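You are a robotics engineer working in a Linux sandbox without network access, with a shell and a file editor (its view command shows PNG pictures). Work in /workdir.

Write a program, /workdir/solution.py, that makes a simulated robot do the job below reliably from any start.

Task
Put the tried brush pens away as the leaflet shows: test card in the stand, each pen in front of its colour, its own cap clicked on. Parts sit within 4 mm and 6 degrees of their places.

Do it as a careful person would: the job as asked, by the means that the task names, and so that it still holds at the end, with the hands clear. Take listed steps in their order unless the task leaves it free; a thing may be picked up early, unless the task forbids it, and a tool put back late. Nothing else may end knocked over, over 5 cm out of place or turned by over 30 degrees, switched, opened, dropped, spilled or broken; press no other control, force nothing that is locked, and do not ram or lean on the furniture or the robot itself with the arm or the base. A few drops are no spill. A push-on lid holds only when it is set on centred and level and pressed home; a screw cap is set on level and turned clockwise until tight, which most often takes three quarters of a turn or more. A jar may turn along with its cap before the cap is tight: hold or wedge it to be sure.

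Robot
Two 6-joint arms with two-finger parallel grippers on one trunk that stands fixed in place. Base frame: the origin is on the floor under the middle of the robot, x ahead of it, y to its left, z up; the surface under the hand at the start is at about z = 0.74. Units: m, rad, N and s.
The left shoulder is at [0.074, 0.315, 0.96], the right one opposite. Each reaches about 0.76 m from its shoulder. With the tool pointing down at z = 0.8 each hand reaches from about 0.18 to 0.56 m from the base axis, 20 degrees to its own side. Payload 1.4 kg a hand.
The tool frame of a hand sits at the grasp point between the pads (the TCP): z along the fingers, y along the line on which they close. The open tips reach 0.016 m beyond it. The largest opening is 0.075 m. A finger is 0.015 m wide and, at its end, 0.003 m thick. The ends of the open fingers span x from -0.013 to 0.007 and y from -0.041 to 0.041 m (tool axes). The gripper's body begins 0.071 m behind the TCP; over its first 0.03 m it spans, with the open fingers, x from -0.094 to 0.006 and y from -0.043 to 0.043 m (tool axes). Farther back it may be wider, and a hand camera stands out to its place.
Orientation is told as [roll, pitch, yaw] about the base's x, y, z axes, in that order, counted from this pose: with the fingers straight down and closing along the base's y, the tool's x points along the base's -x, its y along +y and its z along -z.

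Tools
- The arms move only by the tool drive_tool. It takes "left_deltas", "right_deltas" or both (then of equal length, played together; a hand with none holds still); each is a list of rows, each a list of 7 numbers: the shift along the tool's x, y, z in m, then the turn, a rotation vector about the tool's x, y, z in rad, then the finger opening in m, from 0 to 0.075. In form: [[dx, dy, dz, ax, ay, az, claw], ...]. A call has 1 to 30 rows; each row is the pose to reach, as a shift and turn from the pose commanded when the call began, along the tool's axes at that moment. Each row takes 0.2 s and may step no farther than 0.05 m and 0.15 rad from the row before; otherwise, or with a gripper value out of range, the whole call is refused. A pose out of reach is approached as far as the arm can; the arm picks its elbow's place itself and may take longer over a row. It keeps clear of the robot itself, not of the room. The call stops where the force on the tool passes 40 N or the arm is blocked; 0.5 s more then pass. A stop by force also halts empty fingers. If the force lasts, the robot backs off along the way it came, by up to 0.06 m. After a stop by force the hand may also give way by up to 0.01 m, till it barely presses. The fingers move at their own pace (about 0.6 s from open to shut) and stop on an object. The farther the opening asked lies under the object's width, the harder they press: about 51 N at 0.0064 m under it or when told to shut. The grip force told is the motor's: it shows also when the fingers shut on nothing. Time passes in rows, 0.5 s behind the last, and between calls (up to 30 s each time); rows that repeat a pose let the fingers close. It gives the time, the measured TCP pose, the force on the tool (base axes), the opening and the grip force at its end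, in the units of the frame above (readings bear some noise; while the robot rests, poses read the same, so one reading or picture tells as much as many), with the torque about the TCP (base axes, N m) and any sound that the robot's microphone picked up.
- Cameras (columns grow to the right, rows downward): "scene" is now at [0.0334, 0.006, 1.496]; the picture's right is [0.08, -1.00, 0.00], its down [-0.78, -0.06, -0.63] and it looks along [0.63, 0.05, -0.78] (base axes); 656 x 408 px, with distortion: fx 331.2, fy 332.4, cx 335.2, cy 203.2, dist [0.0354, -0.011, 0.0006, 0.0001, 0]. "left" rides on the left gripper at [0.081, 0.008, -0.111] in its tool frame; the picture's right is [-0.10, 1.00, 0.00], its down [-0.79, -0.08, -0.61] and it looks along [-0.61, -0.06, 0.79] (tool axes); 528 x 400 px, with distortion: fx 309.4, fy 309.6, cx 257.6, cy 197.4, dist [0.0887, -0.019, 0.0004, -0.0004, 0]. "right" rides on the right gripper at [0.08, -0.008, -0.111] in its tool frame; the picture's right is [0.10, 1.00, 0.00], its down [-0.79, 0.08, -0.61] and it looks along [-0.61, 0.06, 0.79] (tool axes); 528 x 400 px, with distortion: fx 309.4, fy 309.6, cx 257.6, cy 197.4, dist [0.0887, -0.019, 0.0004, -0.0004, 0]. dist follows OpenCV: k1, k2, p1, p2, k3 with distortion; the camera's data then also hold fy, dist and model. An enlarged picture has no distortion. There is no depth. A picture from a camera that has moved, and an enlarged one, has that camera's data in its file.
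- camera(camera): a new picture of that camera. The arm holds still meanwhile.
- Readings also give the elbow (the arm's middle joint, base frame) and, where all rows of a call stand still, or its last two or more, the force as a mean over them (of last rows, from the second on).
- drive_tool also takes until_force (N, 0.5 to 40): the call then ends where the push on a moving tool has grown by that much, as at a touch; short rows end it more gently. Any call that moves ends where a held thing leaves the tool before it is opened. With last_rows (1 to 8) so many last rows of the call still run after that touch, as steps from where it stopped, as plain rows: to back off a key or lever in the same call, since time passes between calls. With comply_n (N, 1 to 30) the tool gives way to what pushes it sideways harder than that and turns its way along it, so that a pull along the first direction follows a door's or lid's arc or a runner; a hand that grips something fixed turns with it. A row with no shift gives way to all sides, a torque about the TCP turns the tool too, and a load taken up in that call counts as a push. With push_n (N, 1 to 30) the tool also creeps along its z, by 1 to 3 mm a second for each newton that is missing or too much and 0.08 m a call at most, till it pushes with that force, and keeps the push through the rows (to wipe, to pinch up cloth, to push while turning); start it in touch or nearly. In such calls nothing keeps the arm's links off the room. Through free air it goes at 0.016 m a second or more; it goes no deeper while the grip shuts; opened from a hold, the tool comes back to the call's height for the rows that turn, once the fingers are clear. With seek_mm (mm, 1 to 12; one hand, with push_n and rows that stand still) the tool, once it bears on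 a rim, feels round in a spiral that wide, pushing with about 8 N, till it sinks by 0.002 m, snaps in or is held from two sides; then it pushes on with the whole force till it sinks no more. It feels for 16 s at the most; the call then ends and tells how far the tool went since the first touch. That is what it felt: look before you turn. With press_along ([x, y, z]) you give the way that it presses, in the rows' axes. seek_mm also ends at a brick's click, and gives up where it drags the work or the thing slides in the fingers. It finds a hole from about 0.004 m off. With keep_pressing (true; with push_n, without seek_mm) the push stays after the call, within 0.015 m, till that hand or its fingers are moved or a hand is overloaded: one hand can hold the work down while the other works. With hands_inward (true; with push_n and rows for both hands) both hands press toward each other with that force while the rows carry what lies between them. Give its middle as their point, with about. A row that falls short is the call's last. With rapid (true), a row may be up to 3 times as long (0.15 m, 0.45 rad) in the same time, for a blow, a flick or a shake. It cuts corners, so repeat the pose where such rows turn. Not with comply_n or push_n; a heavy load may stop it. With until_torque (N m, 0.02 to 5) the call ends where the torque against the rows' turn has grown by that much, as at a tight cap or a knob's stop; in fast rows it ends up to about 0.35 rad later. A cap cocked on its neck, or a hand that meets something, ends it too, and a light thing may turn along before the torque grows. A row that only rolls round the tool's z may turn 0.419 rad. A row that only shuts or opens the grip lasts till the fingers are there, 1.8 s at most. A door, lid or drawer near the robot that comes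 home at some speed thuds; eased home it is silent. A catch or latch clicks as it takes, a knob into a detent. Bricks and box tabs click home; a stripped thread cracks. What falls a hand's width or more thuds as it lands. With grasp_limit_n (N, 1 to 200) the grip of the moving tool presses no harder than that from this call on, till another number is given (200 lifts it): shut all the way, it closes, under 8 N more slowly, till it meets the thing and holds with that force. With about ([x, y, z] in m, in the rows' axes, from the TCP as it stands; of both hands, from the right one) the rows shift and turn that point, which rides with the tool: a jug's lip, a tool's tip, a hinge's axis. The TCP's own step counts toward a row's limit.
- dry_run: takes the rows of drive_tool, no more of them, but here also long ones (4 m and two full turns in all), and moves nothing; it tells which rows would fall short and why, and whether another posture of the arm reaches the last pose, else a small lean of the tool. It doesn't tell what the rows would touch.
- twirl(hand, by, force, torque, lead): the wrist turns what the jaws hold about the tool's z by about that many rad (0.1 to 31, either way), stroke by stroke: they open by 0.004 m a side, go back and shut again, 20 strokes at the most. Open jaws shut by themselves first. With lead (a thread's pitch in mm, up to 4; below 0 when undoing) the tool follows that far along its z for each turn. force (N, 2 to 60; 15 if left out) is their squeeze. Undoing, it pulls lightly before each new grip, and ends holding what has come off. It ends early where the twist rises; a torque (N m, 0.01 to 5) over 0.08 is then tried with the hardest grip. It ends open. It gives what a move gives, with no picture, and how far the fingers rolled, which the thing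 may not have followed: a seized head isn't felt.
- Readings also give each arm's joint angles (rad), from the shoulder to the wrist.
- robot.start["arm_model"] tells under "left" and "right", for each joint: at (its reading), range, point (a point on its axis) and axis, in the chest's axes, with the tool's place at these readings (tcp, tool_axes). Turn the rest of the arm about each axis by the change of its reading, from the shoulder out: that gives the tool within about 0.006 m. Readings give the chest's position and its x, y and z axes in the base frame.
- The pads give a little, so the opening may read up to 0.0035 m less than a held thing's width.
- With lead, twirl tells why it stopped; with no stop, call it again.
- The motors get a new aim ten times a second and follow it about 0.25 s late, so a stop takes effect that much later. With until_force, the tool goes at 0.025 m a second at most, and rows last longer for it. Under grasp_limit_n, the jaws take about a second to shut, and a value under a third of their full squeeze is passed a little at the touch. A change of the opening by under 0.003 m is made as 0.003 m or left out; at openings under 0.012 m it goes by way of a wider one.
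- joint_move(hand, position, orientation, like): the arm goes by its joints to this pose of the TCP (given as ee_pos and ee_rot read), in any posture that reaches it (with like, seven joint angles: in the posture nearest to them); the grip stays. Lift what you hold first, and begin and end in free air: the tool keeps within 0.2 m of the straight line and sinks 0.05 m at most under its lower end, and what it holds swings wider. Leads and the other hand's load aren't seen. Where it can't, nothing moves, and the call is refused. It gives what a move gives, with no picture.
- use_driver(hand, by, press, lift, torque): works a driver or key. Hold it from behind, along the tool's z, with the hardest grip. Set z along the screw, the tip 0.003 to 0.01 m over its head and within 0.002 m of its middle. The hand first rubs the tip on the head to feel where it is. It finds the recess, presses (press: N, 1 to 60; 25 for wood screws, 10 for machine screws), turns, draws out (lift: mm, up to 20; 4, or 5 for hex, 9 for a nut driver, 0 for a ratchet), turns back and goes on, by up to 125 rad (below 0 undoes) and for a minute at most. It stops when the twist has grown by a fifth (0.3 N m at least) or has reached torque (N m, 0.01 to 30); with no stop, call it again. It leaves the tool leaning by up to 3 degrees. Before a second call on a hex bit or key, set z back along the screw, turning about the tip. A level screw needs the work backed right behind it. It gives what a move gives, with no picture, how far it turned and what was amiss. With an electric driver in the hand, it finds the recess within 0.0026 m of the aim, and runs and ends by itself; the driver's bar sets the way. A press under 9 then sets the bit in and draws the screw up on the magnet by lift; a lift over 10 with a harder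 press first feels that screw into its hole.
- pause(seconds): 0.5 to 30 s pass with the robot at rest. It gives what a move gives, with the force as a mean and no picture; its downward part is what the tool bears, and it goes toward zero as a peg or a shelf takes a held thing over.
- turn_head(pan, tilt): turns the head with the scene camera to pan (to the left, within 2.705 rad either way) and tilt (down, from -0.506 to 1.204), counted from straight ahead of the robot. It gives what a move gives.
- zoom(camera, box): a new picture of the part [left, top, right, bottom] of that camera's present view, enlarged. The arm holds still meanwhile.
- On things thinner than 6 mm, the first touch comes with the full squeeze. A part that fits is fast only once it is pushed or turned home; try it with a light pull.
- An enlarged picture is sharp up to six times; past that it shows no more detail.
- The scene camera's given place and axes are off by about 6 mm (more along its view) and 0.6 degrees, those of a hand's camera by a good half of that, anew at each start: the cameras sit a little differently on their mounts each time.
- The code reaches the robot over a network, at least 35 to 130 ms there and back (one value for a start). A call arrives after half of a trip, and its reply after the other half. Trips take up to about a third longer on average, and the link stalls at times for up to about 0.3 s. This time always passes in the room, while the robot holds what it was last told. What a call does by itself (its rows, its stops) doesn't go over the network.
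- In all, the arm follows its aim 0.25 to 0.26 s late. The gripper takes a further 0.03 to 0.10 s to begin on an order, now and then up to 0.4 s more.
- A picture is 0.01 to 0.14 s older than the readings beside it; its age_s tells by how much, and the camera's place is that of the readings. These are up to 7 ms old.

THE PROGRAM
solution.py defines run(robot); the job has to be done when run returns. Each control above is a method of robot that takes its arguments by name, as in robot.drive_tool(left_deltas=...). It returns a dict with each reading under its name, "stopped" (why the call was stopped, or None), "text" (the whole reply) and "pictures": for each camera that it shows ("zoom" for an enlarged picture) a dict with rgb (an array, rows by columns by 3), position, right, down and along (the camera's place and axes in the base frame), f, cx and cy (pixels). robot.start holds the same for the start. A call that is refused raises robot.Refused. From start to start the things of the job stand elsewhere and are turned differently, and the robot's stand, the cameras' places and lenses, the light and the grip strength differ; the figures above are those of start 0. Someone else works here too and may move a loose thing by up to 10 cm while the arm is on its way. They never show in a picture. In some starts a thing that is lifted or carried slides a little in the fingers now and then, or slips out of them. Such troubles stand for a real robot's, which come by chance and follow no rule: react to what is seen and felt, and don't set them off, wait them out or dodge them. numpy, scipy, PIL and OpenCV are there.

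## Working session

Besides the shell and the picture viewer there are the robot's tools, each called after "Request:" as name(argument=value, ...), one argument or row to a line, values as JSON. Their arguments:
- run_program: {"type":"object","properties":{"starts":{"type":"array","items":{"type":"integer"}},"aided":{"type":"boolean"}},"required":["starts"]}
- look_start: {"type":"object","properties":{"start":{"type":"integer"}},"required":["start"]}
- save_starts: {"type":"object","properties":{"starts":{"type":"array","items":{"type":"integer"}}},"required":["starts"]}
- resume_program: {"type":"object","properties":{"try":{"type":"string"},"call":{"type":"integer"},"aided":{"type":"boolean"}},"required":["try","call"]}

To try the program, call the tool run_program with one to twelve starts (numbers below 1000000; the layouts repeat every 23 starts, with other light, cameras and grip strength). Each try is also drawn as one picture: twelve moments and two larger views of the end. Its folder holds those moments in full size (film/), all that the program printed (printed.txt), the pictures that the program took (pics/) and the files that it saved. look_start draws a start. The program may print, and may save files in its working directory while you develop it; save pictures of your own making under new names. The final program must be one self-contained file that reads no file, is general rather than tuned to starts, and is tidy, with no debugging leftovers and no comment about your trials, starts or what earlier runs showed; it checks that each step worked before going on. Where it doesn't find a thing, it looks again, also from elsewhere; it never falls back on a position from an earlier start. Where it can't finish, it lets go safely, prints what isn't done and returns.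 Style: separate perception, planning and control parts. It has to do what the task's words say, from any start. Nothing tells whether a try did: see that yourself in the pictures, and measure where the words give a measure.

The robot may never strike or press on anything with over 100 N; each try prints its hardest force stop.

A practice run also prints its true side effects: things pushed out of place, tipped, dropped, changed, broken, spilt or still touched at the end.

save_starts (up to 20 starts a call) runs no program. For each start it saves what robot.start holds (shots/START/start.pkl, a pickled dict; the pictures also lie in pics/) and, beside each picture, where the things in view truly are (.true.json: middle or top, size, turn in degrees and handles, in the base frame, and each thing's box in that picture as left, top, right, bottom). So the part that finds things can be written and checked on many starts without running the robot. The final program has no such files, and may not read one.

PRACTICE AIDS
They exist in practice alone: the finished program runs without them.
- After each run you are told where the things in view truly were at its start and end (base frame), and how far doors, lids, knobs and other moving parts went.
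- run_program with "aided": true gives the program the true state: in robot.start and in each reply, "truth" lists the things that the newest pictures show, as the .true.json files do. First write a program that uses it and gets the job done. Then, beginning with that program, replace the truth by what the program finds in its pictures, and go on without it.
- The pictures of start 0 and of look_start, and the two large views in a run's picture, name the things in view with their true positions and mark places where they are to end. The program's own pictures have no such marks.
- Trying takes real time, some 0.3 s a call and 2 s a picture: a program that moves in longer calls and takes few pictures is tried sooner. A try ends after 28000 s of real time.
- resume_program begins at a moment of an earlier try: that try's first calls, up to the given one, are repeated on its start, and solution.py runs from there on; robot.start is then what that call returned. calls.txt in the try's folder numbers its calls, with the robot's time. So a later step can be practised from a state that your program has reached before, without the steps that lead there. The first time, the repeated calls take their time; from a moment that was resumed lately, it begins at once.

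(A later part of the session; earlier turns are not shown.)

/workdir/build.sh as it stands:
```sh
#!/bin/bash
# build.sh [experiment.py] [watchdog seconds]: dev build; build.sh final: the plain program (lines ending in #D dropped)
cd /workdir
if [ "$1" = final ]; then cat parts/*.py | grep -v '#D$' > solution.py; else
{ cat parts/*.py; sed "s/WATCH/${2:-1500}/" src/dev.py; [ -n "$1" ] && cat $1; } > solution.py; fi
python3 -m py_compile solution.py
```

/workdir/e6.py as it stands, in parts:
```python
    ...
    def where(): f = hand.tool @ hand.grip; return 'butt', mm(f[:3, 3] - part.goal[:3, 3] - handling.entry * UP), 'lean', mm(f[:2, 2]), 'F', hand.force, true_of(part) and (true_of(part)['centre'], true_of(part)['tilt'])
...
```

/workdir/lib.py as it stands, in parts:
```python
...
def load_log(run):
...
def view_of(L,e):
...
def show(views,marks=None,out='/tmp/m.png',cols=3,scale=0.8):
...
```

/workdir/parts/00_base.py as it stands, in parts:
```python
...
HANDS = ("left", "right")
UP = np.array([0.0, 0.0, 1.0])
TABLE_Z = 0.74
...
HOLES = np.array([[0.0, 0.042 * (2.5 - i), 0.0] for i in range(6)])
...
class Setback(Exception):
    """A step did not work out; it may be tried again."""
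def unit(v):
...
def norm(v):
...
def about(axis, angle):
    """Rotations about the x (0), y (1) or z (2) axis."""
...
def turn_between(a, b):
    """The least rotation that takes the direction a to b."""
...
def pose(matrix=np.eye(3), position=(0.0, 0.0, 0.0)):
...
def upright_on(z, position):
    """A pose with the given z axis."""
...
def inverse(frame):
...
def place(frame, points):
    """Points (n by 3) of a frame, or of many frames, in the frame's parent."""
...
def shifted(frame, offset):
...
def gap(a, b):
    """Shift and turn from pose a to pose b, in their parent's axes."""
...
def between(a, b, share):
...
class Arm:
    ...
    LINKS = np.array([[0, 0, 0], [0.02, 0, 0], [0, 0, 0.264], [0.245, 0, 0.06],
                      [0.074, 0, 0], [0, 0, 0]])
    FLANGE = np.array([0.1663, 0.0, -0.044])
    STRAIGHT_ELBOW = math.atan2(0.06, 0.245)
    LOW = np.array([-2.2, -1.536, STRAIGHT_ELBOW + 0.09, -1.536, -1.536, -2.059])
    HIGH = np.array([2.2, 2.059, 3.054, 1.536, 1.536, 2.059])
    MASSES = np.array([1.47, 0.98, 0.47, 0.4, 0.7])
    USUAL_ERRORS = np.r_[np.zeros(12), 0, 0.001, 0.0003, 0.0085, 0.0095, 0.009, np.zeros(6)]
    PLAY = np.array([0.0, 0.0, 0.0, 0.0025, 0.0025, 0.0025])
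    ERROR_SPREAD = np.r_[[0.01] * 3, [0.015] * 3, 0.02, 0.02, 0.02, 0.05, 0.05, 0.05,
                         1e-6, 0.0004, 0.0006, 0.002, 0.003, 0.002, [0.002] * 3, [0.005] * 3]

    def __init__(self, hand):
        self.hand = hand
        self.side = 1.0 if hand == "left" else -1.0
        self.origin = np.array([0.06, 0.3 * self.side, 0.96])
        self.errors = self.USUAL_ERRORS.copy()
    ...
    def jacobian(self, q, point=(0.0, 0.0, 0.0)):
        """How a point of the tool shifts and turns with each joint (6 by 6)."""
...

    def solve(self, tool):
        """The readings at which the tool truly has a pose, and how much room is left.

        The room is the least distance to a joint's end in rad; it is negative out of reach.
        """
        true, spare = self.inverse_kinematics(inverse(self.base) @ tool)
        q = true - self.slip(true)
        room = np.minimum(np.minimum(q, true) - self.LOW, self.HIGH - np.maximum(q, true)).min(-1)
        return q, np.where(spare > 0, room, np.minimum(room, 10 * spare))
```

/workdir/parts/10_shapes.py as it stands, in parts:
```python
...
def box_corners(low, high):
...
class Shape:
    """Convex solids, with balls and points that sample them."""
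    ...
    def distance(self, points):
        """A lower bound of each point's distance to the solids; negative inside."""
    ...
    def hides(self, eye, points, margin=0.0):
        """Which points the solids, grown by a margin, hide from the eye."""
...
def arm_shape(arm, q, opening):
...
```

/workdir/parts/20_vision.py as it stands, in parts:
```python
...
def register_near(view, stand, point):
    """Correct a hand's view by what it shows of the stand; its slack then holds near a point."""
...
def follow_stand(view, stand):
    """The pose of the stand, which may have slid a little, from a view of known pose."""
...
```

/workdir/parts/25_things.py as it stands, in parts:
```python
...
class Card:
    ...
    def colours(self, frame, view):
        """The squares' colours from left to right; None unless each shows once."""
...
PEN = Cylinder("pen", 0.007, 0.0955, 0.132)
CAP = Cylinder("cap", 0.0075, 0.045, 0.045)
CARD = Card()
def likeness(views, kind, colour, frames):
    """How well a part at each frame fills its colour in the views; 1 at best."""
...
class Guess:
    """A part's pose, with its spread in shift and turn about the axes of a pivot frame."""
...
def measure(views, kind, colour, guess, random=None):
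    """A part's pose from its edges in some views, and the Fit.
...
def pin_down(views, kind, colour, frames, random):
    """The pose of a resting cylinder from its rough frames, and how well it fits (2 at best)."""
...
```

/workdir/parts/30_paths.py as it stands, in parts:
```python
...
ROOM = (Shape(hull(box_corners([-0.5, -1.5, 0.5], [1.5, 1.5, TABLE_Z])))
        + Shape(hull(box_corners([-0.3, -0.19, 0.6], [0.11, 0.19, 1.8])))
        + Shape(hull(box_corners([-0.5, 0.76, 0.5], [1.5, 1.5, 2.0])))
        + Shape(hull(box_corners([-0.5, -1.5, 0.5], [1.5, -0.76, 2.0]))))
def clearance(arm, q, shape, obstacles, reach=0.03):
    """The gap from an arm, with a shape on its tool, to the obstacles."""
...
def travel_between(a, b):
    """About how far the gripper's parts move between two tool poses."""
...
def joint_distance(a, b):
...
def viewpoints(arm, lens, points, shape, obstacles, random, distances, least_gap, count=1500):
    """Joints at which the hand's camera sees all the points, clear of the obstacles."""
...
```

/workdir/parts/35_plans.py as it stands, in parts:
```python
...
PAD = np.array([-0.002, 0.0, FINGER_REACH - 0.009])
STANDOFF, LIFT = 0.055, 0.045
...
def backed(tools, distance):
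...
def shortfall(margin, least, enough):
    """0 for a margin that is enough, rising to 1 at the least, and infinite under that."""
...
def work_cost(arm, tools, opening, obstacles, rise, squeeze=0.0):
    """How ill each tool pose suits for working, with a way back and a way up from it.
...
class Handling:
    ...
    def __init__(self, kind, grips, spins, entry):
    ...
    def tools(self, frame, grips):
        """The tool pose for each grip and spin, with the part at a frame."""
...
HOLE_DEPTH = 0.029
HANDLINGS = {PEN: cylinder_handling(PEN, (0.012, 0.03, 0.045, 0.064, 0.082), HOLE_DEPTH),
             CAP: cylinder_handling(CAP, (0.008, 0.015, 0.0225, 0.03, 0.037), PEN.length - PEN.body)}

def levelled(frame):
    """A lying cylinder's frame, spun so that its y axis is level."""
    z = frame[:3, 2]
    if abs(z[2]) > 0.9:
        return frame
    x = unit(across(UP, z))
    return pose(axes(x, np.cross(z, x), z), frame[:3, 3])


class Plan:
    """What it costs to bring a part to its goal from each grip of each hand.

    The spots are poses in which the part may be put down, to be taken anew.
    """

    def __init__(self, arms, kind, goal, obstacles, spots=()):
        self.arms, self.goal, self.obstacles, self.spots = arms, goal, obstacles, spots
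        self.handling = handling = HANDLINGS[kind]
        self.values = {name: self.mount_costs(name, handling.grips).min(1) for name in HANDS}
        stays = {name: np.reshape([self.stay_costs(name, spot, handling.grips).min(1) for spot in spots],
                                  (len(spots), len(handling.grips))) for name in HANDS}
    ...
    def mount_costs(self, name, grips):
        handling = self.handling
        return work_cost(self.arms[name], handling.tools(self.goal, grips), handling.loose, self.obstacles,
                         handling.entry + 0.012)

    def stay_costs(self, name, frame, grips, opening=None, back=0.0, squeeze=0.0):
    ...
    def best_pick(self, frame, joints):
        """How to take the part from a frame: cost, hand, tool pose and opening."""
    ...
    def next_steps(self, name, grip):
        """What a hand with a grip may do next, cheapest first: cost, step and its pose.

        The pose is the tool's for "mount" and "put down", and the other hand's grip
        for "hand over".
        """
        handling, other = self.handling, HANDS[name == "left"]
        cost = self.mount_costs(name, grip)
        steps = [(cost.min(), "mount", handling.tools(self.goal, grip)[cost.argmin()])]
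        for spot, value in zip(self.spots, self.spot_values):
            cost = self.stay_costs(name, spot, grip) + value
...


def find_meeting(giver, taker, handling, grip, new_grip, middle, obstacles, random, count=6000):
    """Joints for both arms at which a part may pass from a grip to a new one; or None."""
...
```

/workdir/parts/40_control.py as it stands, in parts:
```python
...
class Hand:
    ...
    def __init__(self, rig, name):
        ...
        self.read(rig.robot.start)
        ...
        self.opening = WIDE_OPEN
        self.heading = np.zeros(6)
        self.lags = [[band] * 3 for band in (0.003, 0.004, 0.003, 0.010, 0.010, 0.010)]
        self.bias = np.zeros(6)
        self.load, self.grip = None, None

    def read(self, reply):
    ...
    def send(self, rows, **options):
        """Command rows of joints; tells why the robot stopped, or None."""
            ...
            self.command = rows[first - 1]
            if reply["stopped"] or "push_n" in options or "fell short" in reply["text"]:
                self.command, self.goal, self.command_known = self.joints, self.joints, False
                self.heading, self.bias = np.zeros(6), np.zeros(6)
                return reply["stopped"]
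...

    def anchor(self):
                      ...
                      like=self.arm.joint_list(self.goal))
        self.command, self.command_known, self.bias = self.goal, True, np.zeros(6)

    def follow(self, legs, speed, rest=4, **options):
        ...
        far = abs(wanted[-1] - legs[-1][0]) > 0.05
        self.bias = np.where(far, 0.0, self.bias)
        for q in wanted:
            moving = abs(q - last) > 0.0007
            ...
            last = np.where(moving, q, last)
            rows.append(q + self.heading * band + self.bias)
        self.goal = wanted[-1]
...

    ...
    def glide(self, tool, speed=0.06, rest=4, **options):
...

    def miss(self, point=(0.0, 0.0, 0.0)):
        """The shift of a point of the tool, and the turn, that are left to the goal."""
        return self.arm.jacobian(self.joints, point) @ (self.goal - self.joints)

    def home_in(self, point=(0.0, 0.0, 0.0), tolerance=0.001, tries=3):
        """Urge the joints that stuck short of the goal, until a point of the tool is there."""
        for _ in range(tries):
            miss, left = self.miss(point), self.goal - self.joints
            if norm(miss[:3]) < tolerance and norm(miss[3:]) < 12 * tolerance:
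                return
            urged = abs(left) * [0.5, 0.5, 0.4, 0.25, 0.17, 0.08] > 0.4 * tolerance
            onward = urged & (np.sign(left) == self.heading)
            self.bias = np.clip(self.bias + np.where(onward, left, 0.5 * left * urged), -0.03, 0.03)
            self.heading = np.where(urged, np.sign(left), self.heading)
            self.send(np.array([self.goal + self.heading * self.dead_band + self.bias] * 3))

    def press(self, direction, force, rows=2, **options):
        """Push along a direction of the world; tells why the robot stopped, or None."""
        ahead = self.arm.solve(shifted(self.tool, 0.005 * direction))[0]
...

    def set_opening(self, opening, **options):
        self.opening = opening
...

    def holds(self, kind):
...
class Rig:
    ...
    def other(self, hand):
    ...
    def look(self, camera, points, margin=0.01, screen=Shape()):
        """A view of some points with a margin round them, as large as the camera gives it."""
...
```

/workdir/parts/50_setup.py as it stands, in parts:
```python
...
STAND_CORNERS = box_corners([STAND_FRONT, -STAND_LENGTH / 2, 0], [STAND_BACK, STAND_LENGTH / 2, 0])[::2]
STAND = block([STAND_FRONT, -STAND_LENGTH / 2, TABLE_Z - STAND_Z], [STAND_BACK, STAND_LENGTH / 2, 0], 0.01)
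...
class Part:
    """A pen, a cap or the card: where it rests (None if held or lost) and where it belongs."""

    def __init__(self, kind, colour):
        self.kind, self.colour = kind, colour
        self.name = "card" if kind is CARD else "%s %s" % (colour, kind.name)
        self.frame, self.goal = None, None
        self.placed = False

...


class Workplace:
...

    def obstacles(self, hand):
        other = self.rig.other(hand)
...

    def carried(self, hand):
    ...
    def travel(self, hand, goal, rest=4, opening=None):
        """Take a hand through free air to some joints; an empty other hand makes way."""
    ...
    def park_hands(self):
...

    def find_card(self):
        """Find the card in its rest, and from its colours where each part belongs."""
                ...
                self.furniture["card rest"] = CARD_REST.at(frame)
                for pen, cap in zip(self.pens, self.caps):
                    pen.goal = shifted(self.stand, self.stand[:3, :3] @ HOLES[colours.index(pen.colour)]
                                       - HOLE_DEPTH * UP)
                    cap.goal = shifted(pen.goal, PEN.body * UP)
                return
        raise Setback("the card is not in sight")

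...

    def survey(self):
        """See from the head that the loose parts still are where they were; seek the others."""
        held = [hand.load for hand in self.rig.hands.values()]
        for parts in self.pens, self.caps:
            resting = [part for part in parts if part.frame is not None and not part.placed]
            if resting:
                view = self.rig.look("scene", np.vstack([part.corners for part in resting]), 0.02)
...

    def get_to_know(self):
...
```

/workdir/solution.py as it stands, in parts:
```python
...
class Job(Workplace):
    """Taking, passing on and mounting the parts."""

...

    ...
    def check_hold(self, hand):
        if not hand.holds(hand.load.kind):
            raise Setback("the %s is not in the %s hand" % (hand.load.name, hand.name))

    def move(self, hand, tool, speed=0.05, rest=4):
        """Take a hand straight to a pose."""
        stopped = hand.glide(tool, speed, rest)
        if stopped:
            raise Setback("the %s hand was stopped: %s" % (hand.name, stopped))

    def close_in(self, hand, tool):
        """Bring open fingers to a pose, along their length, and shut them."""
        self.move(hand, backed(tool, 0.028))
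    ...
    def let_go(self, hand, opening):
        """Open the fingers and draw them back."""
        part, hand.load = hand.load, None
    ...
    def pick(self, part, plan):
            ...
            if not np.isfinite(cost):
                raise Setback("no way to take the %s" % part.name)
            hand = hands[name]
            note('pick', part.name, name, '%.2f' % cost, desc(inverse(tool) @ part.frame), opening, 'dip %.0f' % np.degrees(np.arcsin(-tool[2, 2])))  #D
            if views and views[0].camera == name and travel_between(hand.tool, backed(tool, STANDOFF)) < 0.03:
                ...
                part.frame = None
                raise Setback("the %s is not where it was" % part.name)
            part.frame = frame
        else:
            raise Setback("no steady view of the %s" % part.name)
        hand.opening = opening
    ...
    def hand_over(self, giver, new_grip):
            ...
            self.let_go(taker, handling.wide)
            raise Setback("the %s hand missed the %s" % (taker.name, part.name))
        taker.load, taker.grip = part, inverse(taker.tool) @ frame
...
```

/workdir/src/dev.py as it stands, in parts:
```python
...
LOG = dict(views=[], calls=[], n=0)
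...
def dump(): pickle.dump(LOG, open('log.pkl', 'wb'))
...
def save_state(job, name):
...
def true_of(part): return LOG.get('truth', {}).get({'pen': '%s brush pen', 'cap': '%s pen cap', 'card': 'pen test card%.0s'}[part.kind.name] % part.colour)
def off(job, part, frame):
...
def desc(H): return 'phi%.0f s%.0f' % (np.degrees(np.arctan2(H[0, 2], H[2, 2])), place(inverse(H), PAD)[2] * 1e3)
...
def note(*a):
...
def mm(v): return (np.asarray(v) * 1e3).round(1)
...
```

```bash
cd /workdir
python3 - <<'E'
s=open('parts/00_base.py').read()
s=s.replace("    PLAY = np.array","    STIFFNESS = np.array([350.0, 350.0, 350.0, 13.0, 14.0, 15.0])\n    PLAY = np.array")
s=s.replace('''    def solve(self, tool):''','''    def strain(self, q, point, force):
        """How far beyond q the joints must be told to go for a point of the tool to push."""
        return (force @ self.jacobian(q, point)[:3]) * (1 / self.STIFFNESS + self.USUAL_ERRORS[12:18])

    def solve(self, tool):''')
open('parts/00_base.py','w').write(s)

s=open('parts/40_control.py').read()
a=s.index("    def miss(self");b=s.index("    def set_opening")
s=s[:a]+'''    def miss(self, point=(0.0, 0.0, 0.0)):
        """The shift of a point of the tool that is left to the goal."""
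        return self.arm.jacobian(self.joints, point)[:3] @ (self.goal - self.joints)

    def settle(self, point=(0.0, 0.0, 0.0), tolerance=0.0015):
        """Shake off the joints' friction with a fading tremor, if a point is not at its goal."""
        if norm(self.miss(point)) > tolerance:
            fading = np.r_[np.linspace(1, 0.15, 6) * (-1) ** np.arange(6), 0, 0]
            self.heading = np.zeros(6)
            self.send(self.goal + np.outer(fading, 1.5 * self.dead_band))

    def push(self, point, force, rows=3):
        """Raise the push of a point of the tool, which is at its goal, to a force."""
        command = self.goal + self.arm.strain(self.goal, point, force)
        self.heading = np.zeros(6)
        return self.send(np.vstack([np.linspace(self.command, command, rows + 1)[1:], command]))

'''+s[b:]
s=s.replace("        self.bias = np.zeros(6)\n","").replace(", self.bias = self.goal, True, np.zeros(6)"," = self.goal, True").replace(" + self.bias)",")").replace("        self.bias = np.where(far, 0.0, self.bias)\n","").replace("self.heading, self.bias = np.zeros(6), np.zeros(6)","self.heading = np.zeros(6)")
s=s.replace('''or "push_n" in options ''','')
s=s.replace("(0.003, 0.004, 0.003, 0.010, 0.010, 0.010)","(0.002, 0.005, 0.003, 0.010, 0.009, 0.008)")
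open('parts/40_control.py','w').write(s)

s=open('parts/35_plans.py').read()
s=s.replace('''        return work_cost(self.arms[name], handling.tools(self.goal, grips), handling.loose, self.obstacles,
                         handling.entry + 0.012)
''','''        tools = handling.tools(self.goal, grips)
        cost = work_cost(self.arms[name], tools, handling.loose, self.obstacles, handling.entry + 0.012)
        if handling.kind is CAP:
            low_grip = shortfall(place(inverse(grips), PAD)[..., 2:], 0.0, 0.03)
            cost += 0.4 * low_grip + 0.8 * shortfall(-tools[..., 2, 2], -0.05, 0.8)
        return cost
''')
s=s.replace('''def levelled(frame):''','''def nearest_tool(kind, frame, grip, tool):
    """Of the tool poses that hold a part at a frame with a grip, the one most like a pose."""
    if kind is CARD:
        return frame @ inverse(grip)
    options = frame @ pose(about(2, np.linspace(-math.pi, math.pi, 1440))) @ inverse(grip)
    return options[np.argmax((options[:, :3, :3] * tool[:3, :3]).sum((1, 2)))]


def free_spots(kind, stand, things):
    """Poses in which a pen or cap may be put down on the table, between the arms."""
    places = np.array([[max(stand[0, 3] - ahead, 0.3), y, TABLE_Z] for ahead in (0.26, 0.2, 0.14)
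                       for y in np.arange(-0.18, 0.19, 0.045)])
    cramped = shortfall(things.distance(places + 0.003 * UP) - kind.length / 2, 0.015, 0.06)
    best = places[np.argmin(cramped + 3 * norm(places[:, :2] - [0.33, 0.0]))]
    spots = [levelled(upright_on(axis, best + kind.radius * UP - axis * kind.length / 2))
             for axis in about(2, np.arange(8) * math.pi / 4)[:, 0]]
    return spots + [pose(position=best)] * (kind is CAP)


def levelled(frame):''')
open('parts/35_plans.py','w').write(s)

s=open('parts/50_setup.py').read()
a=s.index("    def find_card(self)");
s=s.replace('''                for pen, cap in zip(self.pens, self.caps):
                    pen.goal = shifted(self.stand, self.stand[:3, :3] @ HOLES[colours.index(pen.colour)]
                                       - HOLE_DEPTH * UP)
                    cap.goal = shifted(pen.goal, PEN.body * UP)
''','''                for pen, cap in zip(self.pens, self.caps):
                    pen.seat = pose(position=HOLES[colours.index(pen.colour)] - HOLE_DEPTH * UP)
                    cap.seat = shifted(pen.seat, PEN.body * UP)
''')
s=s.replace("self.frame, self.goal = None, None","self.frame, self.seat = None, None").replace("and where it belongs.\"\"\"\n\n    def __init__(self, kind, colour)","and its seat in the stand.\"\"\"\n\n    def __init__(self, kind, colour)")
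s=s.replace('''        held = [hand.load for hand in self.rig.hands.values()]
''','''        held = [hand.load for hand in self.rig.hands.values()]
        self.park_hands()
        self.check_stand()
''')
s=s.replace('''    def survey(self):''','''    def check_stand(self):
        """Follow the stand, and what is in it, if it has slid."""
        view = self.rig.look("scene", place(self.stand, STAND_CORNERS), 0.02, self.things_in_stand())
        moved = follow_stand(view, self.stand)
        note('stand', mm(gap(self.stand, moved)[[0, 1, 5]]))  #D
        self.stand, self.furniture["stand"] = moved, STAND.at(moved)
        for part in self.parts:
            if part.placed:
                part.frame = self.stand @ part.seat

    def survey(self):''')
s=s.replace('''    def obstacles(self, hand):''','''    def things_in_stand(self):
        return sum([part.kind.shape.at(part.frame) for part in self.parts if part.placed], Shape())

    def obstacles(self, hand):''')
open('parts/50_setup.py','w').write(s)
E
cat > parts/60_job.py <<'E'


class Job(Workplace):
    """Taking, passing on and mounting the parts."""

    def plan_for(self, part):
        arms = {name: hand.arm for name, hand in self.rig.hands.items()}
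        things = self.things(without=part)
        return Plan(arms, part.kind, self.stand @ part.seat, ROOM + things, free_spots(part.kind, self.stand, things))

    def holder(self, part):
        return next((hand for hand in self.rig.hands.values() if hand.load is part), None)

    def check_hold(self, hand):
        if not hand.holds(hand.load.kind):
            raise Setback("the %s is not in the %s hand" % (hand.load.name, hand.name))

    # ---- short moves

    def move(self, hand, tool, speed=0.05, rest=4):
        """Take a hand straight to a pose."""
        stopped = hand.glide(tool, speed, rest)
        if stopped:
            raise Setback("the %s hand was stopped: %s" % (hand.name, stopped))

    def close_in(self, hand, tool):
        """Bring open fingers to a pose, along their length, and shut them."""
        self.move(hand, backed(tool, 0.028))
        hand.settle()
        self.move(hand, tool, 0.04)
        note('  close_in', hand.name, 'miss', mm(hand.miss()))  #D
        hand.set_opening(0.0)

    def let_go(self, hand, opening):
        """Open the fingers and draw them back."""
        hand.load = None
        hand.set_opening(opening)
        ways = [backed(hand.tool, share * STANDOFF) for share in (1.0, 0.8, 0.6)]
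        self.move(hand, next((way for way in ways if hand.arm.solve(way)[1] > 0), ways[-1]), rest=0)

    # ---- looking at held parts

    def look_at_load(self, hand, camera, slack):
        view = self.rig.look(camera, place(hand.tool @ hand.grip, hand.load.kind.corners), 0.02)
        view.slack = slack
        return view

    def measure_grip(self, hand, views):
        """Measure how a part lies between the pads, with the hand's camera and some other views."""
        part = hand.load
        views = [self.look_at_load(hand, hand.name, 0.0003), *views]
        frame = hand.tool @ flat_between_pads(part.kind, hand.grip)
        results = []
        for width, random in ((1.0, None), (3.0, self.random)):
            guess = Guess(frame, hand.tool, [0.004 * width, 0.0005, 0.004 * width], [0.012, 0.06 * width, 0.012])
            results.append(measure(views, part.kind, part.colour, guess, random))
            if results[-1][1].support > 0.65:
                break
        frame, fit = max(results, key=lambda result: result[1].count)
        note('  grip', desc(hand.grip), '->', desc(inverse(hand.tool) @ frame), len(results), '%.2f' % fit.support, off(self, part, frame))  #D
        if fit.support < 0.35:
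            raise Setback("the %s does not show in the %s hand" % (part.name, hand.name))
        hand.grip = inverse(hand.tool) @ frame

    def watch(self, holder, points):
        """Bring the free hand to where it sees some points from the holder's side.

        Returns the cameras to look with.
        """
        hand, middle = self.rig.other(holder), points.mean(0)
        q = viewpoints(hand.arm, self.rig.lenses[hand.name], points, self.carried(hand), self.obstacles(hand),
                       self.random, (0.14, 0.42), 0.035, 12000)
        if not len(q):
            return [holder.name, "scene"]
        eyes = hand.arm.camera(q)[:, :3, 3]
        merit = (abs(unit(eyes - middle) @ holder.tool[:3, 1]) - 2.5 * norm(eyes - middle)
                 - 0.2 * joint_distance(q, hand.joints))
        screen = arm_shape(holder.arm, holder.joints, holder.width) + self.things()
        best = np.argsort(-merit)[:60]
        hidden = np.array([screen.hides(eye, points, 0.003).mean() for eye in eyes[best]])
        self.travel(hand, q[best[np.argmax(merit[best] - 2 * hidden)]])
        return [holder.name, "scene", hand.name]

    def sight_over_stand(self, hand, cameras, points):
        """Measure a held part against the stand, near some points; tells how far off it was."""
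        part, views = hand.load, []
        expected = hand.tool @ hand.grip
        for camera in cameras:
            view = self.rig.look(camera, points, 0.012 if camera == "scene" else 0.04, self.things_in_stand())
            screen, view.screen = view.screen, view.screen + part.kind.shape.at(expected)
            register_near(view, self.stand, points.mean(0))
            view.screen = screen
            views.append(view)
        results = []
        for width, random in ((1.0, None), (3.0, self.random)):
            guess = Guess(expected, hand.tool, [0.003 * width, 0.002, 0.003 * width], [0.008, 0.03 * width, 0.008])
            results.append(measure(views, part.kind, part.colour, guess, random))
            if results[-1][1].support > 0.65:
                break
        frame, fit = max(results, key=lambda result: result[1].count)
        note('  sight', ' '.join('%s%.1f:%d/%d' % (v.camera[0], v.slack * 1e3, a.sum(), s.sum()) for v, a, s in zip(views, fit.agree, fit.sought)), len(results), mm(fit.x[:6]), off(self, part, frame))  #D
        if fit.support < 0.35:
            raise Setback("the %s does not show in the %s hand" % (part.name, hand.name))
        hand.grip = inverse(hand.tool) @ frame
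        return travel_between(expected, frame)

    # ---- the steps

    def pick(self, part, plan):
        """Take a part from where it rests, after a close look."""
        hands, seen_by = self.rig.hands, None
        overview = self.rig.look("scene", part.corners, 0.02)
        for _ in range(4):
            cost, name, tool, opening = plan.best_pick(part.frame, {name: hands[name].joints for name in HANDS})
            if not np.isfinite(cost):
                raise Setback("no way to take the %s" % part.name)
            hand = hands[name]
            if seen_by is hand and travel_between(hand.tool, backed(tool, STANDOFF)) < 0.035:
                break
            self.travel(hand, hand.arm.solve(backed(tool, STANDOFF))[0], opening=opening)
            view, seen_by = self.rig.look(name, part.corners, 0.02), hand
            view.slack, overview.slack = 0.0003, 0.003
            frame, quality = pin_down([view, overview], part.kind, part.colour, [part.frame], self.random)
            note('  seen', '%.2f' % quality, mm(frame[:3, 3] - part.frame[:3, 3]), off(self, part, frame))  #D
            if quality < 1.0 or likeness([view], part.kind, part.colour, frame[None])[0] < 0.4:
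                part.frame = None
                raise Setback("the %s is not where it was" % part.name)
            part.frame = frame
        else:
            raise Setback("no steady view of the %s" % part.name)
        note('pick', part.name, name, '%.2f' % cost, desc(inverse(tool) @ part.frame), '%.3f' % opening, 'dip %.0f' % np.degrees(np.arcsin(-tool[2, 2])))  #D
        hand.opening = opening
        self.close_in(hand, tool)
        hand.load, hand.grip, part.frame = part, inverse(hand.tool) @ part.frame, None
        self.check_hold(hand)
        self.move(hand, shifted(hand.tool, LIFT * UP))
        self.check_hold(hand)
        self.measure_grip(hand, [self.look_at_load(hand, "scene", 0.003)])

    def hand_over(self, giver, new_grip):
        """Pass a part to the other hand; tells whether the arms can meet for it."""
        part, taker = giver.load, self.rig.other(giver)
        handling = HANDLINGS[part.kind]
        middle = np.array([self.stand[0, 3] - 0.18, 0.0, 0.95])
        joints = find_meeting(giver.arm, taker.arm, handling, giver.grip, new_grip, middle, ROOM + self.things(),
                              self.random)
        if joints is None:
            return False
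        self.travel(giver, joints[0])
        self.check_hold(giver)
        tool = taker.arm.tool(joints[1])
        overview = self.look_at_load(giver, "scene", 0.003)
        self.travel(taker, taker.arm.solve(backed(tool, STANDOFF))[0], opening=handling.wide)
        view, planned = self.look_at_load(giver, taker.name, 0.002), giver.grip
        self.measure_grip(giver, [view, overview])
        if travel_between(planned, giver.grip) > 0.015:
            return True
        view.slack = 0.0003
        frame = measure([view], part.kind, part.colour, Guess(giver.tool @ giver.grip, tool, 0.0018, 0.006))[0]
        self.close_in(taker, nearest_tool(part.kind, frame, new_grip, tool))
        if not taker.holds(part.kind):
            self.let_go(taker, handling.wide)
            raise Setback("the %s hand missed the %s" % (taker.name, part.name))
        taker.load, taker.grip = part, inverse(taker.tool) @ frame
        self.let_go(giver, handling.wide)
        self.check_hold(taker)
        self.measure_grip(taker, [self.look_at_load(taker, giver.name, 0.002), self.look_at_load(taker, "scene", 0.003)])
        return True

    def put_down(self, hand, tool):
        """Set a part on the table, where the tool's pose has it."""
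        part, spot = hand.load, tool @ hand.grip
        self.travel(hand, hand.arm.solve(shifted(tool, 0.03 * UP))[0])
        self.check_hold(hand)
        self.measure_grip(hand, [self.look_at_load(hand, "scene", 0.003)])
        spot = pose(spot[:3, :3], spot[:3, 3])
        self.move(hand, shifted(nearest_tool(part.kind, spot, hand.grip, tool), -0.002 * UP), 0.03)
        part.frame = spot
        self.let_go(hand, HANDLINGS[part.kind].wide)
        return True

    def mount(self, hand, tool):
        """Lower a pen into its hole or a cap onto its pen, and leave it there."""
        part = hand.load
        handling, goal = HANDLINGS[part.kind], self.stand @ part.seat

        def at(height, aside=np.zeros(3)):
            return nearest_tool(part.kind, shifted(goal, height * UP + aside), hand.grip, tool)

        def height():
            return (hand.tool @ hand.grip)[2, 3] - goal[2, 3]

        self.travel(hand, hand.arm.solve(at(handling.entry + 0.012))[0])
        self.check_hold(hand)
        points = goal[:3, 3] + handling.entry * UP + box_corners([-0.008, -0.008, 0.002], [0.008, 0.008, 0.045])
        cameras = self.watch(hand, points)
        low = handling.entry - 0.009 if part.kind is PEN else 0.008
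        for attempt in range(8):
            if self.sight_over_stand(hand, cameras, points) > 0.012:
                return True
            aside = 0.0012 * (attempt > 1) * about(2, 2.4 * attempt)[0]
            self.move(hand, at(handling.entry + 0.006, aside), 0.03)
            hand.settle(hand.grip[:3, 3], 0.002)
            miss = hand.miss(hand.grip[:3, 3])  #D
            self.move(hand, at(low, aside), 0.025)
            note('  down', mm(miss), mm(hand.miss(hand.grip[:3, 3])), hand.force)  #D
            self.check_hold(hand)
            if height() < low + 0.005:
                break
            self.move(hand, shifted(hand.tool, (handling.entry + 0.009 - height()) * UP), 0.04)
        else:
            raise Setback("the %s does not go into its place" % part.name)
        self.move(hand, shifted(hand.tool, (0.002 - height()) * UP), 0.03)
        home = part.kind is PEN or self.click_on(hand, height)
        part.frame, part.placed = goal, home
        self.let_go(hand, handling.loose)
        note('  left', true_of(part) and (true_of(part)['centre'], true_of(part)['tilt']))  #D
        return True

    def click_on(self, hand, height):
        """Press the cap down, ever harder, until it clicks."""
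        clicked = False
        for force in (8, 14, 20, 26, 32):
            stopped = hand.push(hand.grip[:3, 3], -force * UP)
            note('  press', force, hand.force, mm(height()), {k: v for k, v in self.rig.reply.items() if 'sound' in k or 'heard' in k}, [l for l in self.rig.reply['text'].split('\n') if 'click' in l or 'sound' in l], true_of(hand.load) and (true_of(hand.load)['centre'], true_of(hand.load)['tilt']))  #D
            clicked = "click" in self.rig.reply["text"]
            if clicked or stopped:
                break
        hand.push(hand.grip[:3, 3], 0 * UP)
        return True

    def recover(self):
        """After a setback: give up what is no longer held, and get the hands clear."""
        for hand in self.rig.hands.values():
            if hand.load and not hand.holds(hand.load.kind):
                hand.load = None
            if not hand.load and hand.opening == 0:
                hand.set_opening(0.03)
            ways = np.array([shifted(backed(hand.tool, back), up * UP)
                             for back, up in ((0.045, 0), (0, 0.045), (0.03, 0.03), (0.02, 0), (0, 0.02))])
            shape, obstacles = self.carried(hand), self.obstacles(hand)
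            if shape.clearance(hand.tool, obstacles) < 0.01:
                halfway = np.array([between(hand.tool, way, 0.4) for way in ways])
                gaps = shape.clearance(ways, obstacles) + shape.clearance(halfway, obstacles)
                hand.glide(ways[np.argmax(np.where(hand.arm.solve(ways)[1] > 0, gaps, -1))], 0.04)

    def put_away(self, part):
        """Take a part step by step to its place; tells whether it got there."""
        steps = {"mount": self.mount, "hand over": self.hand_over, "put down": self.put_down}
        setbacks = 0
        for _ in range(16):
            try:
                hand = self.holder(part)
                if hand is None:
                    self.survey()
                    if part.frame is None:
                        raise Setback("the %s is not in sight" % part.name)
                    self.pick(part, self.plan_for(part))
                    continue
                for cost, step, target in self.plan_for(part).next_steps(hand.name, hand.grip)[:8]:
                    note(step, hand.name, '%.2f' % cost, desc(target if step == 'hand over' else hand.grip))  #D
                    if steps[step](hand, target):
                        break
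                else:
                    raise Setback("no way on with the %s" % part.name)
                if part.placed:
                    return True
            except Setback as setback:
                note('SETBACK', setback)  #D
                setbacks += 1
                self.recover()
                if setbacks > 4:
                    break
        return False
E
python3 - <<'E'
s=open('/workdir/parts/35_plans.py').read()
s=s.replace('''def nearest_tool(''','''def flat_between_pads(kind, grip):
    """A grip as it is once the pads have squared the part."""
    pinched = place(inverse(grip), PAD) * ([0, 1, 1] if kind is CARD else UP)
    turn = (turn_between(grip[:3, 0], np.array([0, np.sign(grip[1, 0]), 0])) if kind is CARD
            else turn_between(grip[:3, 2], unit(grip[:3, 2] * [1, 0, 1])))
    return pose(turn @ grip[:3, :3], place(grip, pinched) * [1, 0, 1]) @ pose(position=-pinched)


def nearest_tool(''')
open('/workdir/parts/35_plans.py','w').write(s)
E
cat > e9.py <<'E'
def run(robot):
    job = Job(robot); rig = job.rig
    try:
        job.get_to_know(); LOG['stand'] = job.stand; save_state(job, 'known')
        for part in job.pens[1], job.pens[4], job.caps[1], job.caps[4]:
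            if part.kind is CAP and not job.pens[job.caps.index(part)].placed: continue
            ok = job.put_away(part); note('DONE', part.name, ok)
            if not ok and job.holder(part): break
        job.park_hands(); rig.look('scene', place(job.stand, STAND_CORNERS), 0.1)
    except Exception: print(traceback.format_exc()[-500:]); note(traceback.format_exc()[-700:])
    finally: dump()
E
./build.sh e9.py 1500
```

```text
(no output)
```

Request:
run_program(
  starts=[0,5],
  aided=true,
)

```text
start 0: the program ran to its end; ended at 612 s after 307 calls; force stops 0; side effects: none; picture: runs/014_start0/film.png
truly, at the start (base frame, m): pen test card middle [0.577, -0.154, 0.808], turned -85.0 degrees; red brush pen middle [0.553, 0.522, 0.76], turned -92.0 degrees; orange brush pen middle [0.547, 0.363, 0.76], turned -92.0 degrees; yellow brush pen middle [0.55, 0.443, 0.76], turned -92.0 degrees; green brush pen middle [0.554, 0.562, 0.76], turned -92.0 degrees; blue brush pen middle [0.548, 0.403, 0.76], turned -92.0 degrees; purple brush pen middle [0.551, 0.482, 0.76], turned -92.0 degrees; red pen cap middle [0.358, -0.084, 0.77], turned -128.0 degrees; orange pen cap middle [0.424, -0.062, 0.755], turned 123.0 degrees; yellow pen cap middle [0.389, -0.045, 0.77], turned -128.0 degrees; green pen cap middle [0.398, -0.115, 0.77], turned -128.0 degrees; blue pen cap middle [0.42, -0.005, 0.77], turned -128.0 degrees; purple pen cap middle [0.459, -0.036, 0.77], turned -128.0 degrees; notched pen rest middle [0.533, 0.463, 0.749], turned -92.0 degrees; wooden peg board middle [0.409, -0.06, 0.75], turned -128.0 degrees
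truly, at the end (base frame, m): pen test card middle [0.577, -0.154, 0.808], turned -85.0 degrees; red brush pen middle [0.555, 0.523, 0.76], turned -91.0 degrees; orange brush pen middle [0.532, 0.193, 0.817], turned -154.0 degrees; yellow brush pen middle [0.553, 0.443, 0.76], turned -91.0 degrees; green brush pen middle [0.555, 0.563, 0.76], turned -91.0 degrees; blue brush pen middle [0.532, 0.067, 0.817], turned -146.0 degrees; purple brush pen middle [0.554, 0.483, 0.76], turned -91.0 degrees; red pen cap middle [0.349, -0.078, 0.77], turned -126.0 degrees; orange pen cap middle [0.532, 0.193, 0.87], turned -131.0 degrees; yellow pen cap middle [0.379, -0.038, 0.77], turned -134.0 degrees; green pen cap middle [0.39, -0.108, 0.77], turned -124.0 degrees; blue pen cap middle [0.532, 0.067, 0.87], turned -79.0 degrees; purple pen cap middle [0.448, -0.027, 0.77], turned -133.0 degrees; notched pen rest middle [0.535, 0.463, 0.749], turned -91.0 degrees
state known at call 60

start 5: the program ran to its end; ended at 468 s after 229 calls; force stops 0; side effects: none; picture: runs/014_start5/film.png
truly, at the start (base frame, m): pen test card middle [0.74, -0.35, 0.808], turned -85.0 degrees; red brush pen middle [0.578, 0.38, 0.76], turned -79.0 degrees; orange brush pen middle [0.61, 0.223, 0.76], turned -79.0 degrees; yellow brush pen middle [0.594, 0.302, 0.76], turned -79.0 degrees; green brush pen middle [0.57, 0.42, 0.76], turned -79.0 degrees; blue brush pen middle [0.602, 0.263, 0.76], turned -79.0 degrees; purple brush pen middle [0.586, 0.341, 0.76], turned -79.0 degrees; red pen cap middle [0.492, -0.204, 0.756], turned -55.0 degrees; orange pen cap middle [0.531, -0.161, 0.77], turned -90.0 degrees; yellow pen cap middle [0.481, -0.161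, 0.77], turned -90.0 degrees; green pen cap middle [0.531, -0.211, 0.77], turned -90.0 degrees; blue pen cap middle [0.475, -0.095, 0.756], turned -91.0 degrees; purple pen cap middle [0.521, -0.097, 0.756], turned -22.0 degrees; notched pen rest middle [0.572, 0.318, 0.749], turned -79.0 degrees
truly, at the end (base frame, m): pen test card middle [0.74, -0.35, 0.808], turned -85.0 degrees; red brush pen middle [0.578, 0.378, 0.76], turned -79.0 degrees; orange brush pen middle [0.632, 0.043, 0.817], turned -151.0 degrees; yellow brush pen middle [0.595, 0.298, 0.76], turned -79.0 degrees; green brush pen middle [0.571, 0.417, 0.76], turned -79.0 degrees; blue brush pen middle [0.632, -0.083, 0.817], turned -168.0 degrees; purple brush pen middle [0.586, 0.339, 0.76], turned -79.0 degrees; red pen cap middle [0.488, -0.203, 0.756], turned 24.0 degrees; orange pen cap middle [0.632, 0.043, 0.87], turned -89.0 degrees; yellow pen cap middle [0.475, -0.16, 0.77], turned -84.0 degrees; green pen cap middle [0.527, -0.207, 0.77], turned -88.0 degrees; blue pen cap middle [0.632, -0.083, 0.87], turned -153.0 degrees; purple pen cap middle [0.519, -0.092, 0.755], turned -39.0 degrees
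state known at call 63
```

```bash
cd /workdir && for d in runs/014*; do sed -n '/DONE blue pen/,$p' $d/notes.txt | cut -c1-170; grep -h 'down\|SETB\|Error' $d/notes.txt | head -4; done
```

```text
#156 325s DONE blue pen True
#159 336s stand [0. 0. 0.]
#164 343s   seen 1.91 [ 2.1  0.  -0.9] err[ 2  1 -2] tilt 91.0/90
#164 343s pick orange cap right 2.37 phi-90 s15 0.033 dip 89
#166 349s   close_in right miss [  2.3   0.3 -12.9]
#167 350s SETBACK the orange cap is not in the right hand
#171 360s stand [-0.  0.  0.]
#180 368s seek orange cap 1.80 err[ 0  2 -2] tilt 90.4/90
#183 373s   seen 1.93 [ 1.3 -0.3 -0.2] err[ 1  1 -2] tilt 91.0/90
#183 373s pick orange cap right 1.68 phi-90 s15 0.033 dip 89
#185 379s   close_in right miss [-0.2  1.5 -3.7]
#186 385s SETBACK the orange cap is not in the right hand
#190 394s stand [-0. -0.  0.]
#199 402s seek orange cap 1.82 err[-1  2 -1] tilt 90.6/90
#202 406s   seen 1.91 [ 1.1 -0.6 -0.4] err[ 0  1 -2] tilt 91.2/90
#202 406s pick orange cap right 2.32 phi-90 s15 0.033 dip 89
#205 414s   close_in right miss [-0.7  0.7 -4. ]
#206 420s SETBACK the orange cap is not in the right hand
#210 429s stand [ 0.  0. -0.]
#220 439s seek orange cap 1.91 err[1 0 0] tilt 90.2/90
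#220 439s seek blue cap 1.71 err[1 0 1] tilt 0.1/0
#220 439s seek purple cap 1.16 err[ 7  0 -2] tilt 3.0/20
#223 444s   seen 1.95 [ 1.3 -0.3 -0.9] err[ 2  0 -1] tilt 91.4/90
#223 444s pick orange cap right 1.97 phi-90 s15 0.033 dip 89
#226 453s   close_in right miss [ 0.6  0.4 -3.6]
#227 459s SETBACK the orange cap is not in the right hand
#231 468s stand [-0.  0.  0.]
#240 474s seek orange cap 1.88 err[ 0  2 -1] tilt 90.4/90
#240 474s seek green cap 1.76 err[0 0 3] tilt 0.3/0
#240 474s seek purple cap 1.74 err[-1  0  2] tilt 0.2/0
#243 481s   seen 1.94 [ 1.4 -0.6 -1.2] err[ 2  1 -2] tilt 90.5/90
#243 481s pick orange cap right 2.32 phi-90 s37 0.026 dip 90
#246 489s   close_in right miss [ 0.3  0.8 -4.1]
#250 494s   grip phi-90 s36 -> phi-88 s37 1 0.92 err[2 0 0] tilt 92.3/90
#250 494s mount right 0.76 phi-88 s37
#257 509s   sight r1.8:36/45 s0.5:0/0 l0.6:36/46 1 [  0.1   0.1   0.   -0.  -16.7  -0.6] err[1 1 1] tilt 0.9/3
#260 518s   down [-0.1  0.4  0.2] [0.1 1.3 1.5] [-0.7 -1.4  1.1]
#262 521s   press 8 [-1.  -1.4  9. ] -2.3 {} [] ([0.529, 0.192, 0.871], 2)
#263 522s   press 14 [-0.6  1.  16.2] -7.2 {} [] ([0.529, 0.192, 0.871], 2)
#264 524s   press 20 [ 0.6  1.6 21.7] -13.1 {'heard': 'snap'} [] ([0.529, 0.192, 0.87], 2)
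#265 525s   press 26 [-2.  -2.9  7.5] -1.3 {} [] ([0.529, 0.192, 0.87], 2)
#268 530s   left ([0.532, 0.193, 0.87], 0)
#268 530s DONE orange cap True
#274 547s stand [-0.  -0.  -0.1]
#280 556s   seen 1.72 [-6.7 -0.2 -0.6] err[-3 -3  1] tilt 0.5/0
#280 556s pick blue cap left 0.05 phi-135 s37 0.033 dip 45
#283 565s   close_in left miss [ 1.9 -0.7  0.7]
#287 569s   grip phi-135 s36 -> phi-134 s35 1 0.94 err[-1  0  1] tilt 2.2/1
#287 569s mount left 0.01 phi-134 s35
#292 580s   sight l1.4:39/41 s0.4:12/17 r0.7:24/30 1 [ 0.1  1.  -1.3 -1.1 -4.6  1.1] err[ 1 -1  1] tilt 0.7/1
#295 588s   down [ 0.3 -2.3  1.4] [-0.3 -0.3  1.2] [ 0.   0.  -0.1]
#297 591s   press 8 [ 0.9 -0.7 10.1] -0.2 {} [] ([0.533, 0.066, 0.871], 2)
#298 593s   press 14 [ 0.1 -0.5 16.7] -3.2 {'heard': 'snap'} [] ([0.533, 0.067, 0.87], 1)
#299 594s   press 20 [-0.6  1.3 21.7] -6.9 {} [] ([0.534, 0.067, 0.87], 1)
#300 595s   press 26 [ 0.   0.9 23.7] -12.8 {} [] ([0.532, 0.068, 0.87], 1)
#301 597s   press 32 [ 1.1  1.1 32.6] -14.6 {} [] ([0.532, 0.068, 0.87], 1)
#304 602s   left ([0.532, 0.067, 0.87], 0)
#304 602s DONE blue cap True
#97 219s   down [1.8 2.  3.2] [0.1 0.8 0.7] [-0.9 -1.8  0.9]
#147 311s   down [0.3 0.3 0.7] [-2.1 -1.9 -9.2] [ 0.4  0.7 11.1]
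#153 318s   down [-0.4  0.3  0.2] [-1.4  0.2 -2.5] [-2.9 -2.6  0.1]
#167 350s SETBACK the orange cap is not in the right hand
#152 310s DONE blue pen True
#156 322s stand [0.  0.  0.1]
#162 330s   seen 1.88 [ 0.  -2.1 -1.9] err[ 0 -1 -1] tilt 0.3/0
#164 333s   seen 1.88 [ 0.1 -1.1  1.9] err[ 0 -2  1] tilt 0.4/0
#164 333s pick orange cap left 0.10 phi-135 s37 0.033 dip 45
#167 341s   close_in left miss [ 0.7 -2.  -1. ]
#171 345s   grip phi-135 s39 -> phi-135 s40 1 0.95 err[ 1 -1  0] tilt 0.7/1
#171 345s mount left 0.01 phi-135 s40
#177 360s   sight l0.8:41/43 s0.4:7/15 r0.6:31/37 1 [-0.3  0.2 -1.9 -0.6 10.9  0.5] err[ 1 -1  0] tilt 0.5/0
#180 368s   down [-0.4 -1.1  1. ] [ 0.3 -0.9  3.3] [ 1.9 -1.2  0.2]
#182 371s   press 8 [ 0.8 -0.8  9.5] -1.2 {} [] ([0.633, 0.043, 0.871], 0)
#183 372s   press 14 [ 1.5 -0.9 17.5] -4.9 {} [] ([0.632, 0.043, 0.871], 0)
#184 374s   press 20 [-0.9  0.  20. ] -10.3 {'heard': 'snap'} [] ([0.631, 0.043, 0.87], 0)
#185 375s   press 26 [ 2.2 -0.6 23.7] -18.0 {} [] ([0.629, 0.045, 0.87], 2)
#186 377s   press 32 [ 3.5 -1.5 31.7] -20.5 {} [] ([0.629, 0.045, 0.87], 2)
#189 382s   left ([0.632, 0.043, 0.87], 0)
#189 382s DONE orange cap True
#193 395s stand [-0.  0. -0.]
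#198 402s   seen 1.92 [ 1.2  1.2 -1. ] err[ 2  2 -1] tilt 91.7/89
#198 402s pick blue cap right 0.74 phi-90 s37 0.033 dip 88
#201 410s   close_in right miss [-2.9 -0.9 -5.7]
#205 415s   grip phi-89 s38 -> phi-83 s47 2 0.87 err[0 2 4] tilt 98.5/90
#205 415s hand over right 2.01 phi-15 s8
#210 426s   grip phi-83 s47 -> phi-91 s46 1 0.87 err[0 2 2] tilt 103.2/104
#210 426s mount right 0.66 phi-91 s46
#215 438s   sight r1.8:44/55 s0.4:0/0 l0.7:43/49 1 [-0.4 -0.4 -1.2 -0.1 -5.   5.1] err[ 2 -1  0] tilt 0.5/1
#217 444s   down [1.1 0.2 0.7] [-0.2 -0.  -0.3] [-2.5 -0.1  0.6]
#219 447s   press 8 [0.4 0.5 9.2] -3.6 {} [] ([0.631, -0.083, 0.871], 1)
#220 449s   press 14 [-0.2 -1.  14.6] -8.5 {} [] ([0.631, -0.083, 0.871], 0)
#221 450s   press 20 [-0.4  0.7  3.3] -2.5 {'heard': 'snap'} [] ([0.632, -0.083, 0.87], 1)
#224 456s   left ([0.632, -0.083, 0.87], 0)
#224 456s DONE blue cap True
#100 214s   down [-0.1 -0.9  0.9] [-0.1  0.1  1. ] [-1.  -0.4  1.5]
#149 303s   down [ 0.8 -1.   1.1] [ 0.1 -1.2  0.2] [-2.7 -2.   1.7]
#180 368s   down [-0.4 -1.1  1. ] [ 0.3 -0.9  3.3] [ 1.9 -1.2  0.2]
#217 444s   down [1.1 0.2 0.7] [-0.2 -0.  -0.3] [-2.5 -0.1  0.6]
```

```bash
cd /workdir
python3 - <<'E'
exec(open('lib.py').read())
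for r in ('014_start0','014_start5'):
    L=load_log(r)
    for c in L['calls']:
        if c['r']['stopped'] or 'fell short' in c['r']['text']: print(r,c['n'],c['r']['stopped'],[l for l in c['r']['text'].split('\n') if 'short' in l][:1])
L=load_log('014_start0')
for c in L['calls']:
    if c['n'] in (166,167,185,186,205,206,226,227,246,247): print(c['n'],c['r']['right_ee_pos'],c['r']['right_width'],c['r']['right_ft_force'],'true z %.4f'%0)
E_=[e for e in L['views'] if e['n'] in (163,164,182,183,202,223,243,249,250) and e['camera']=='right']
print([e['n'] for e in E_]);show([view_of(L,e) for e in E_],scale=.8)
E
```

```text
014_start0 265 stopped in row 4 (right hand): the arm was blocked; the commanded pose is now the measured one []
014_start5 221 stopped in row 4 (right hand): the arm was blocked; the commanded pose is now the measured one []
166 [0.4122, -0.0642, 0.7722] 0.0328 [1.3, 2.1, 24.8] true z 0.0000
167 [0.413, -0.0666, 0.774] 0.0 [0.8, 0.7, 26.7] true z 0.0000
185 [0.415, -0.0689, 0.7635] 0.0331 [-1.3, -1.1, 9.1] true z 0.0000
186 [0.4151, -0.0691, 0.7637] 0.0218 [-1.6, 0.1, 9.1] true z 0.0000
205 [0.4134, -0.0651, 0.7635] 0.0328 [-1.0, -1.7, 8.9] true z 0.0000
206 [0.413, -0.0655, 0.7638] 0.0218 [1.6, 0.4, 10.1] true z 0.0000
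226 [0.4112, -0.0625, 0.7636] 0.0328 [-2.8, -0.6, 8.2] true z 0.0000
227 [0.4111, -0.0635, 0.7638] 0.0218 [1.0, 0.6, 10.5] true z 0.0000
246 [0.4238, -0.0444, 0.7637] 0.0257 [1.4, 0.6, 10.7] true z 0.0000
247 [0.4236, -0.0447, 0.7635] 0.0144 [-2.0, -0.4, 9.3] true z 0.0000
[164, 183, 202, 223, 243, 250]
```

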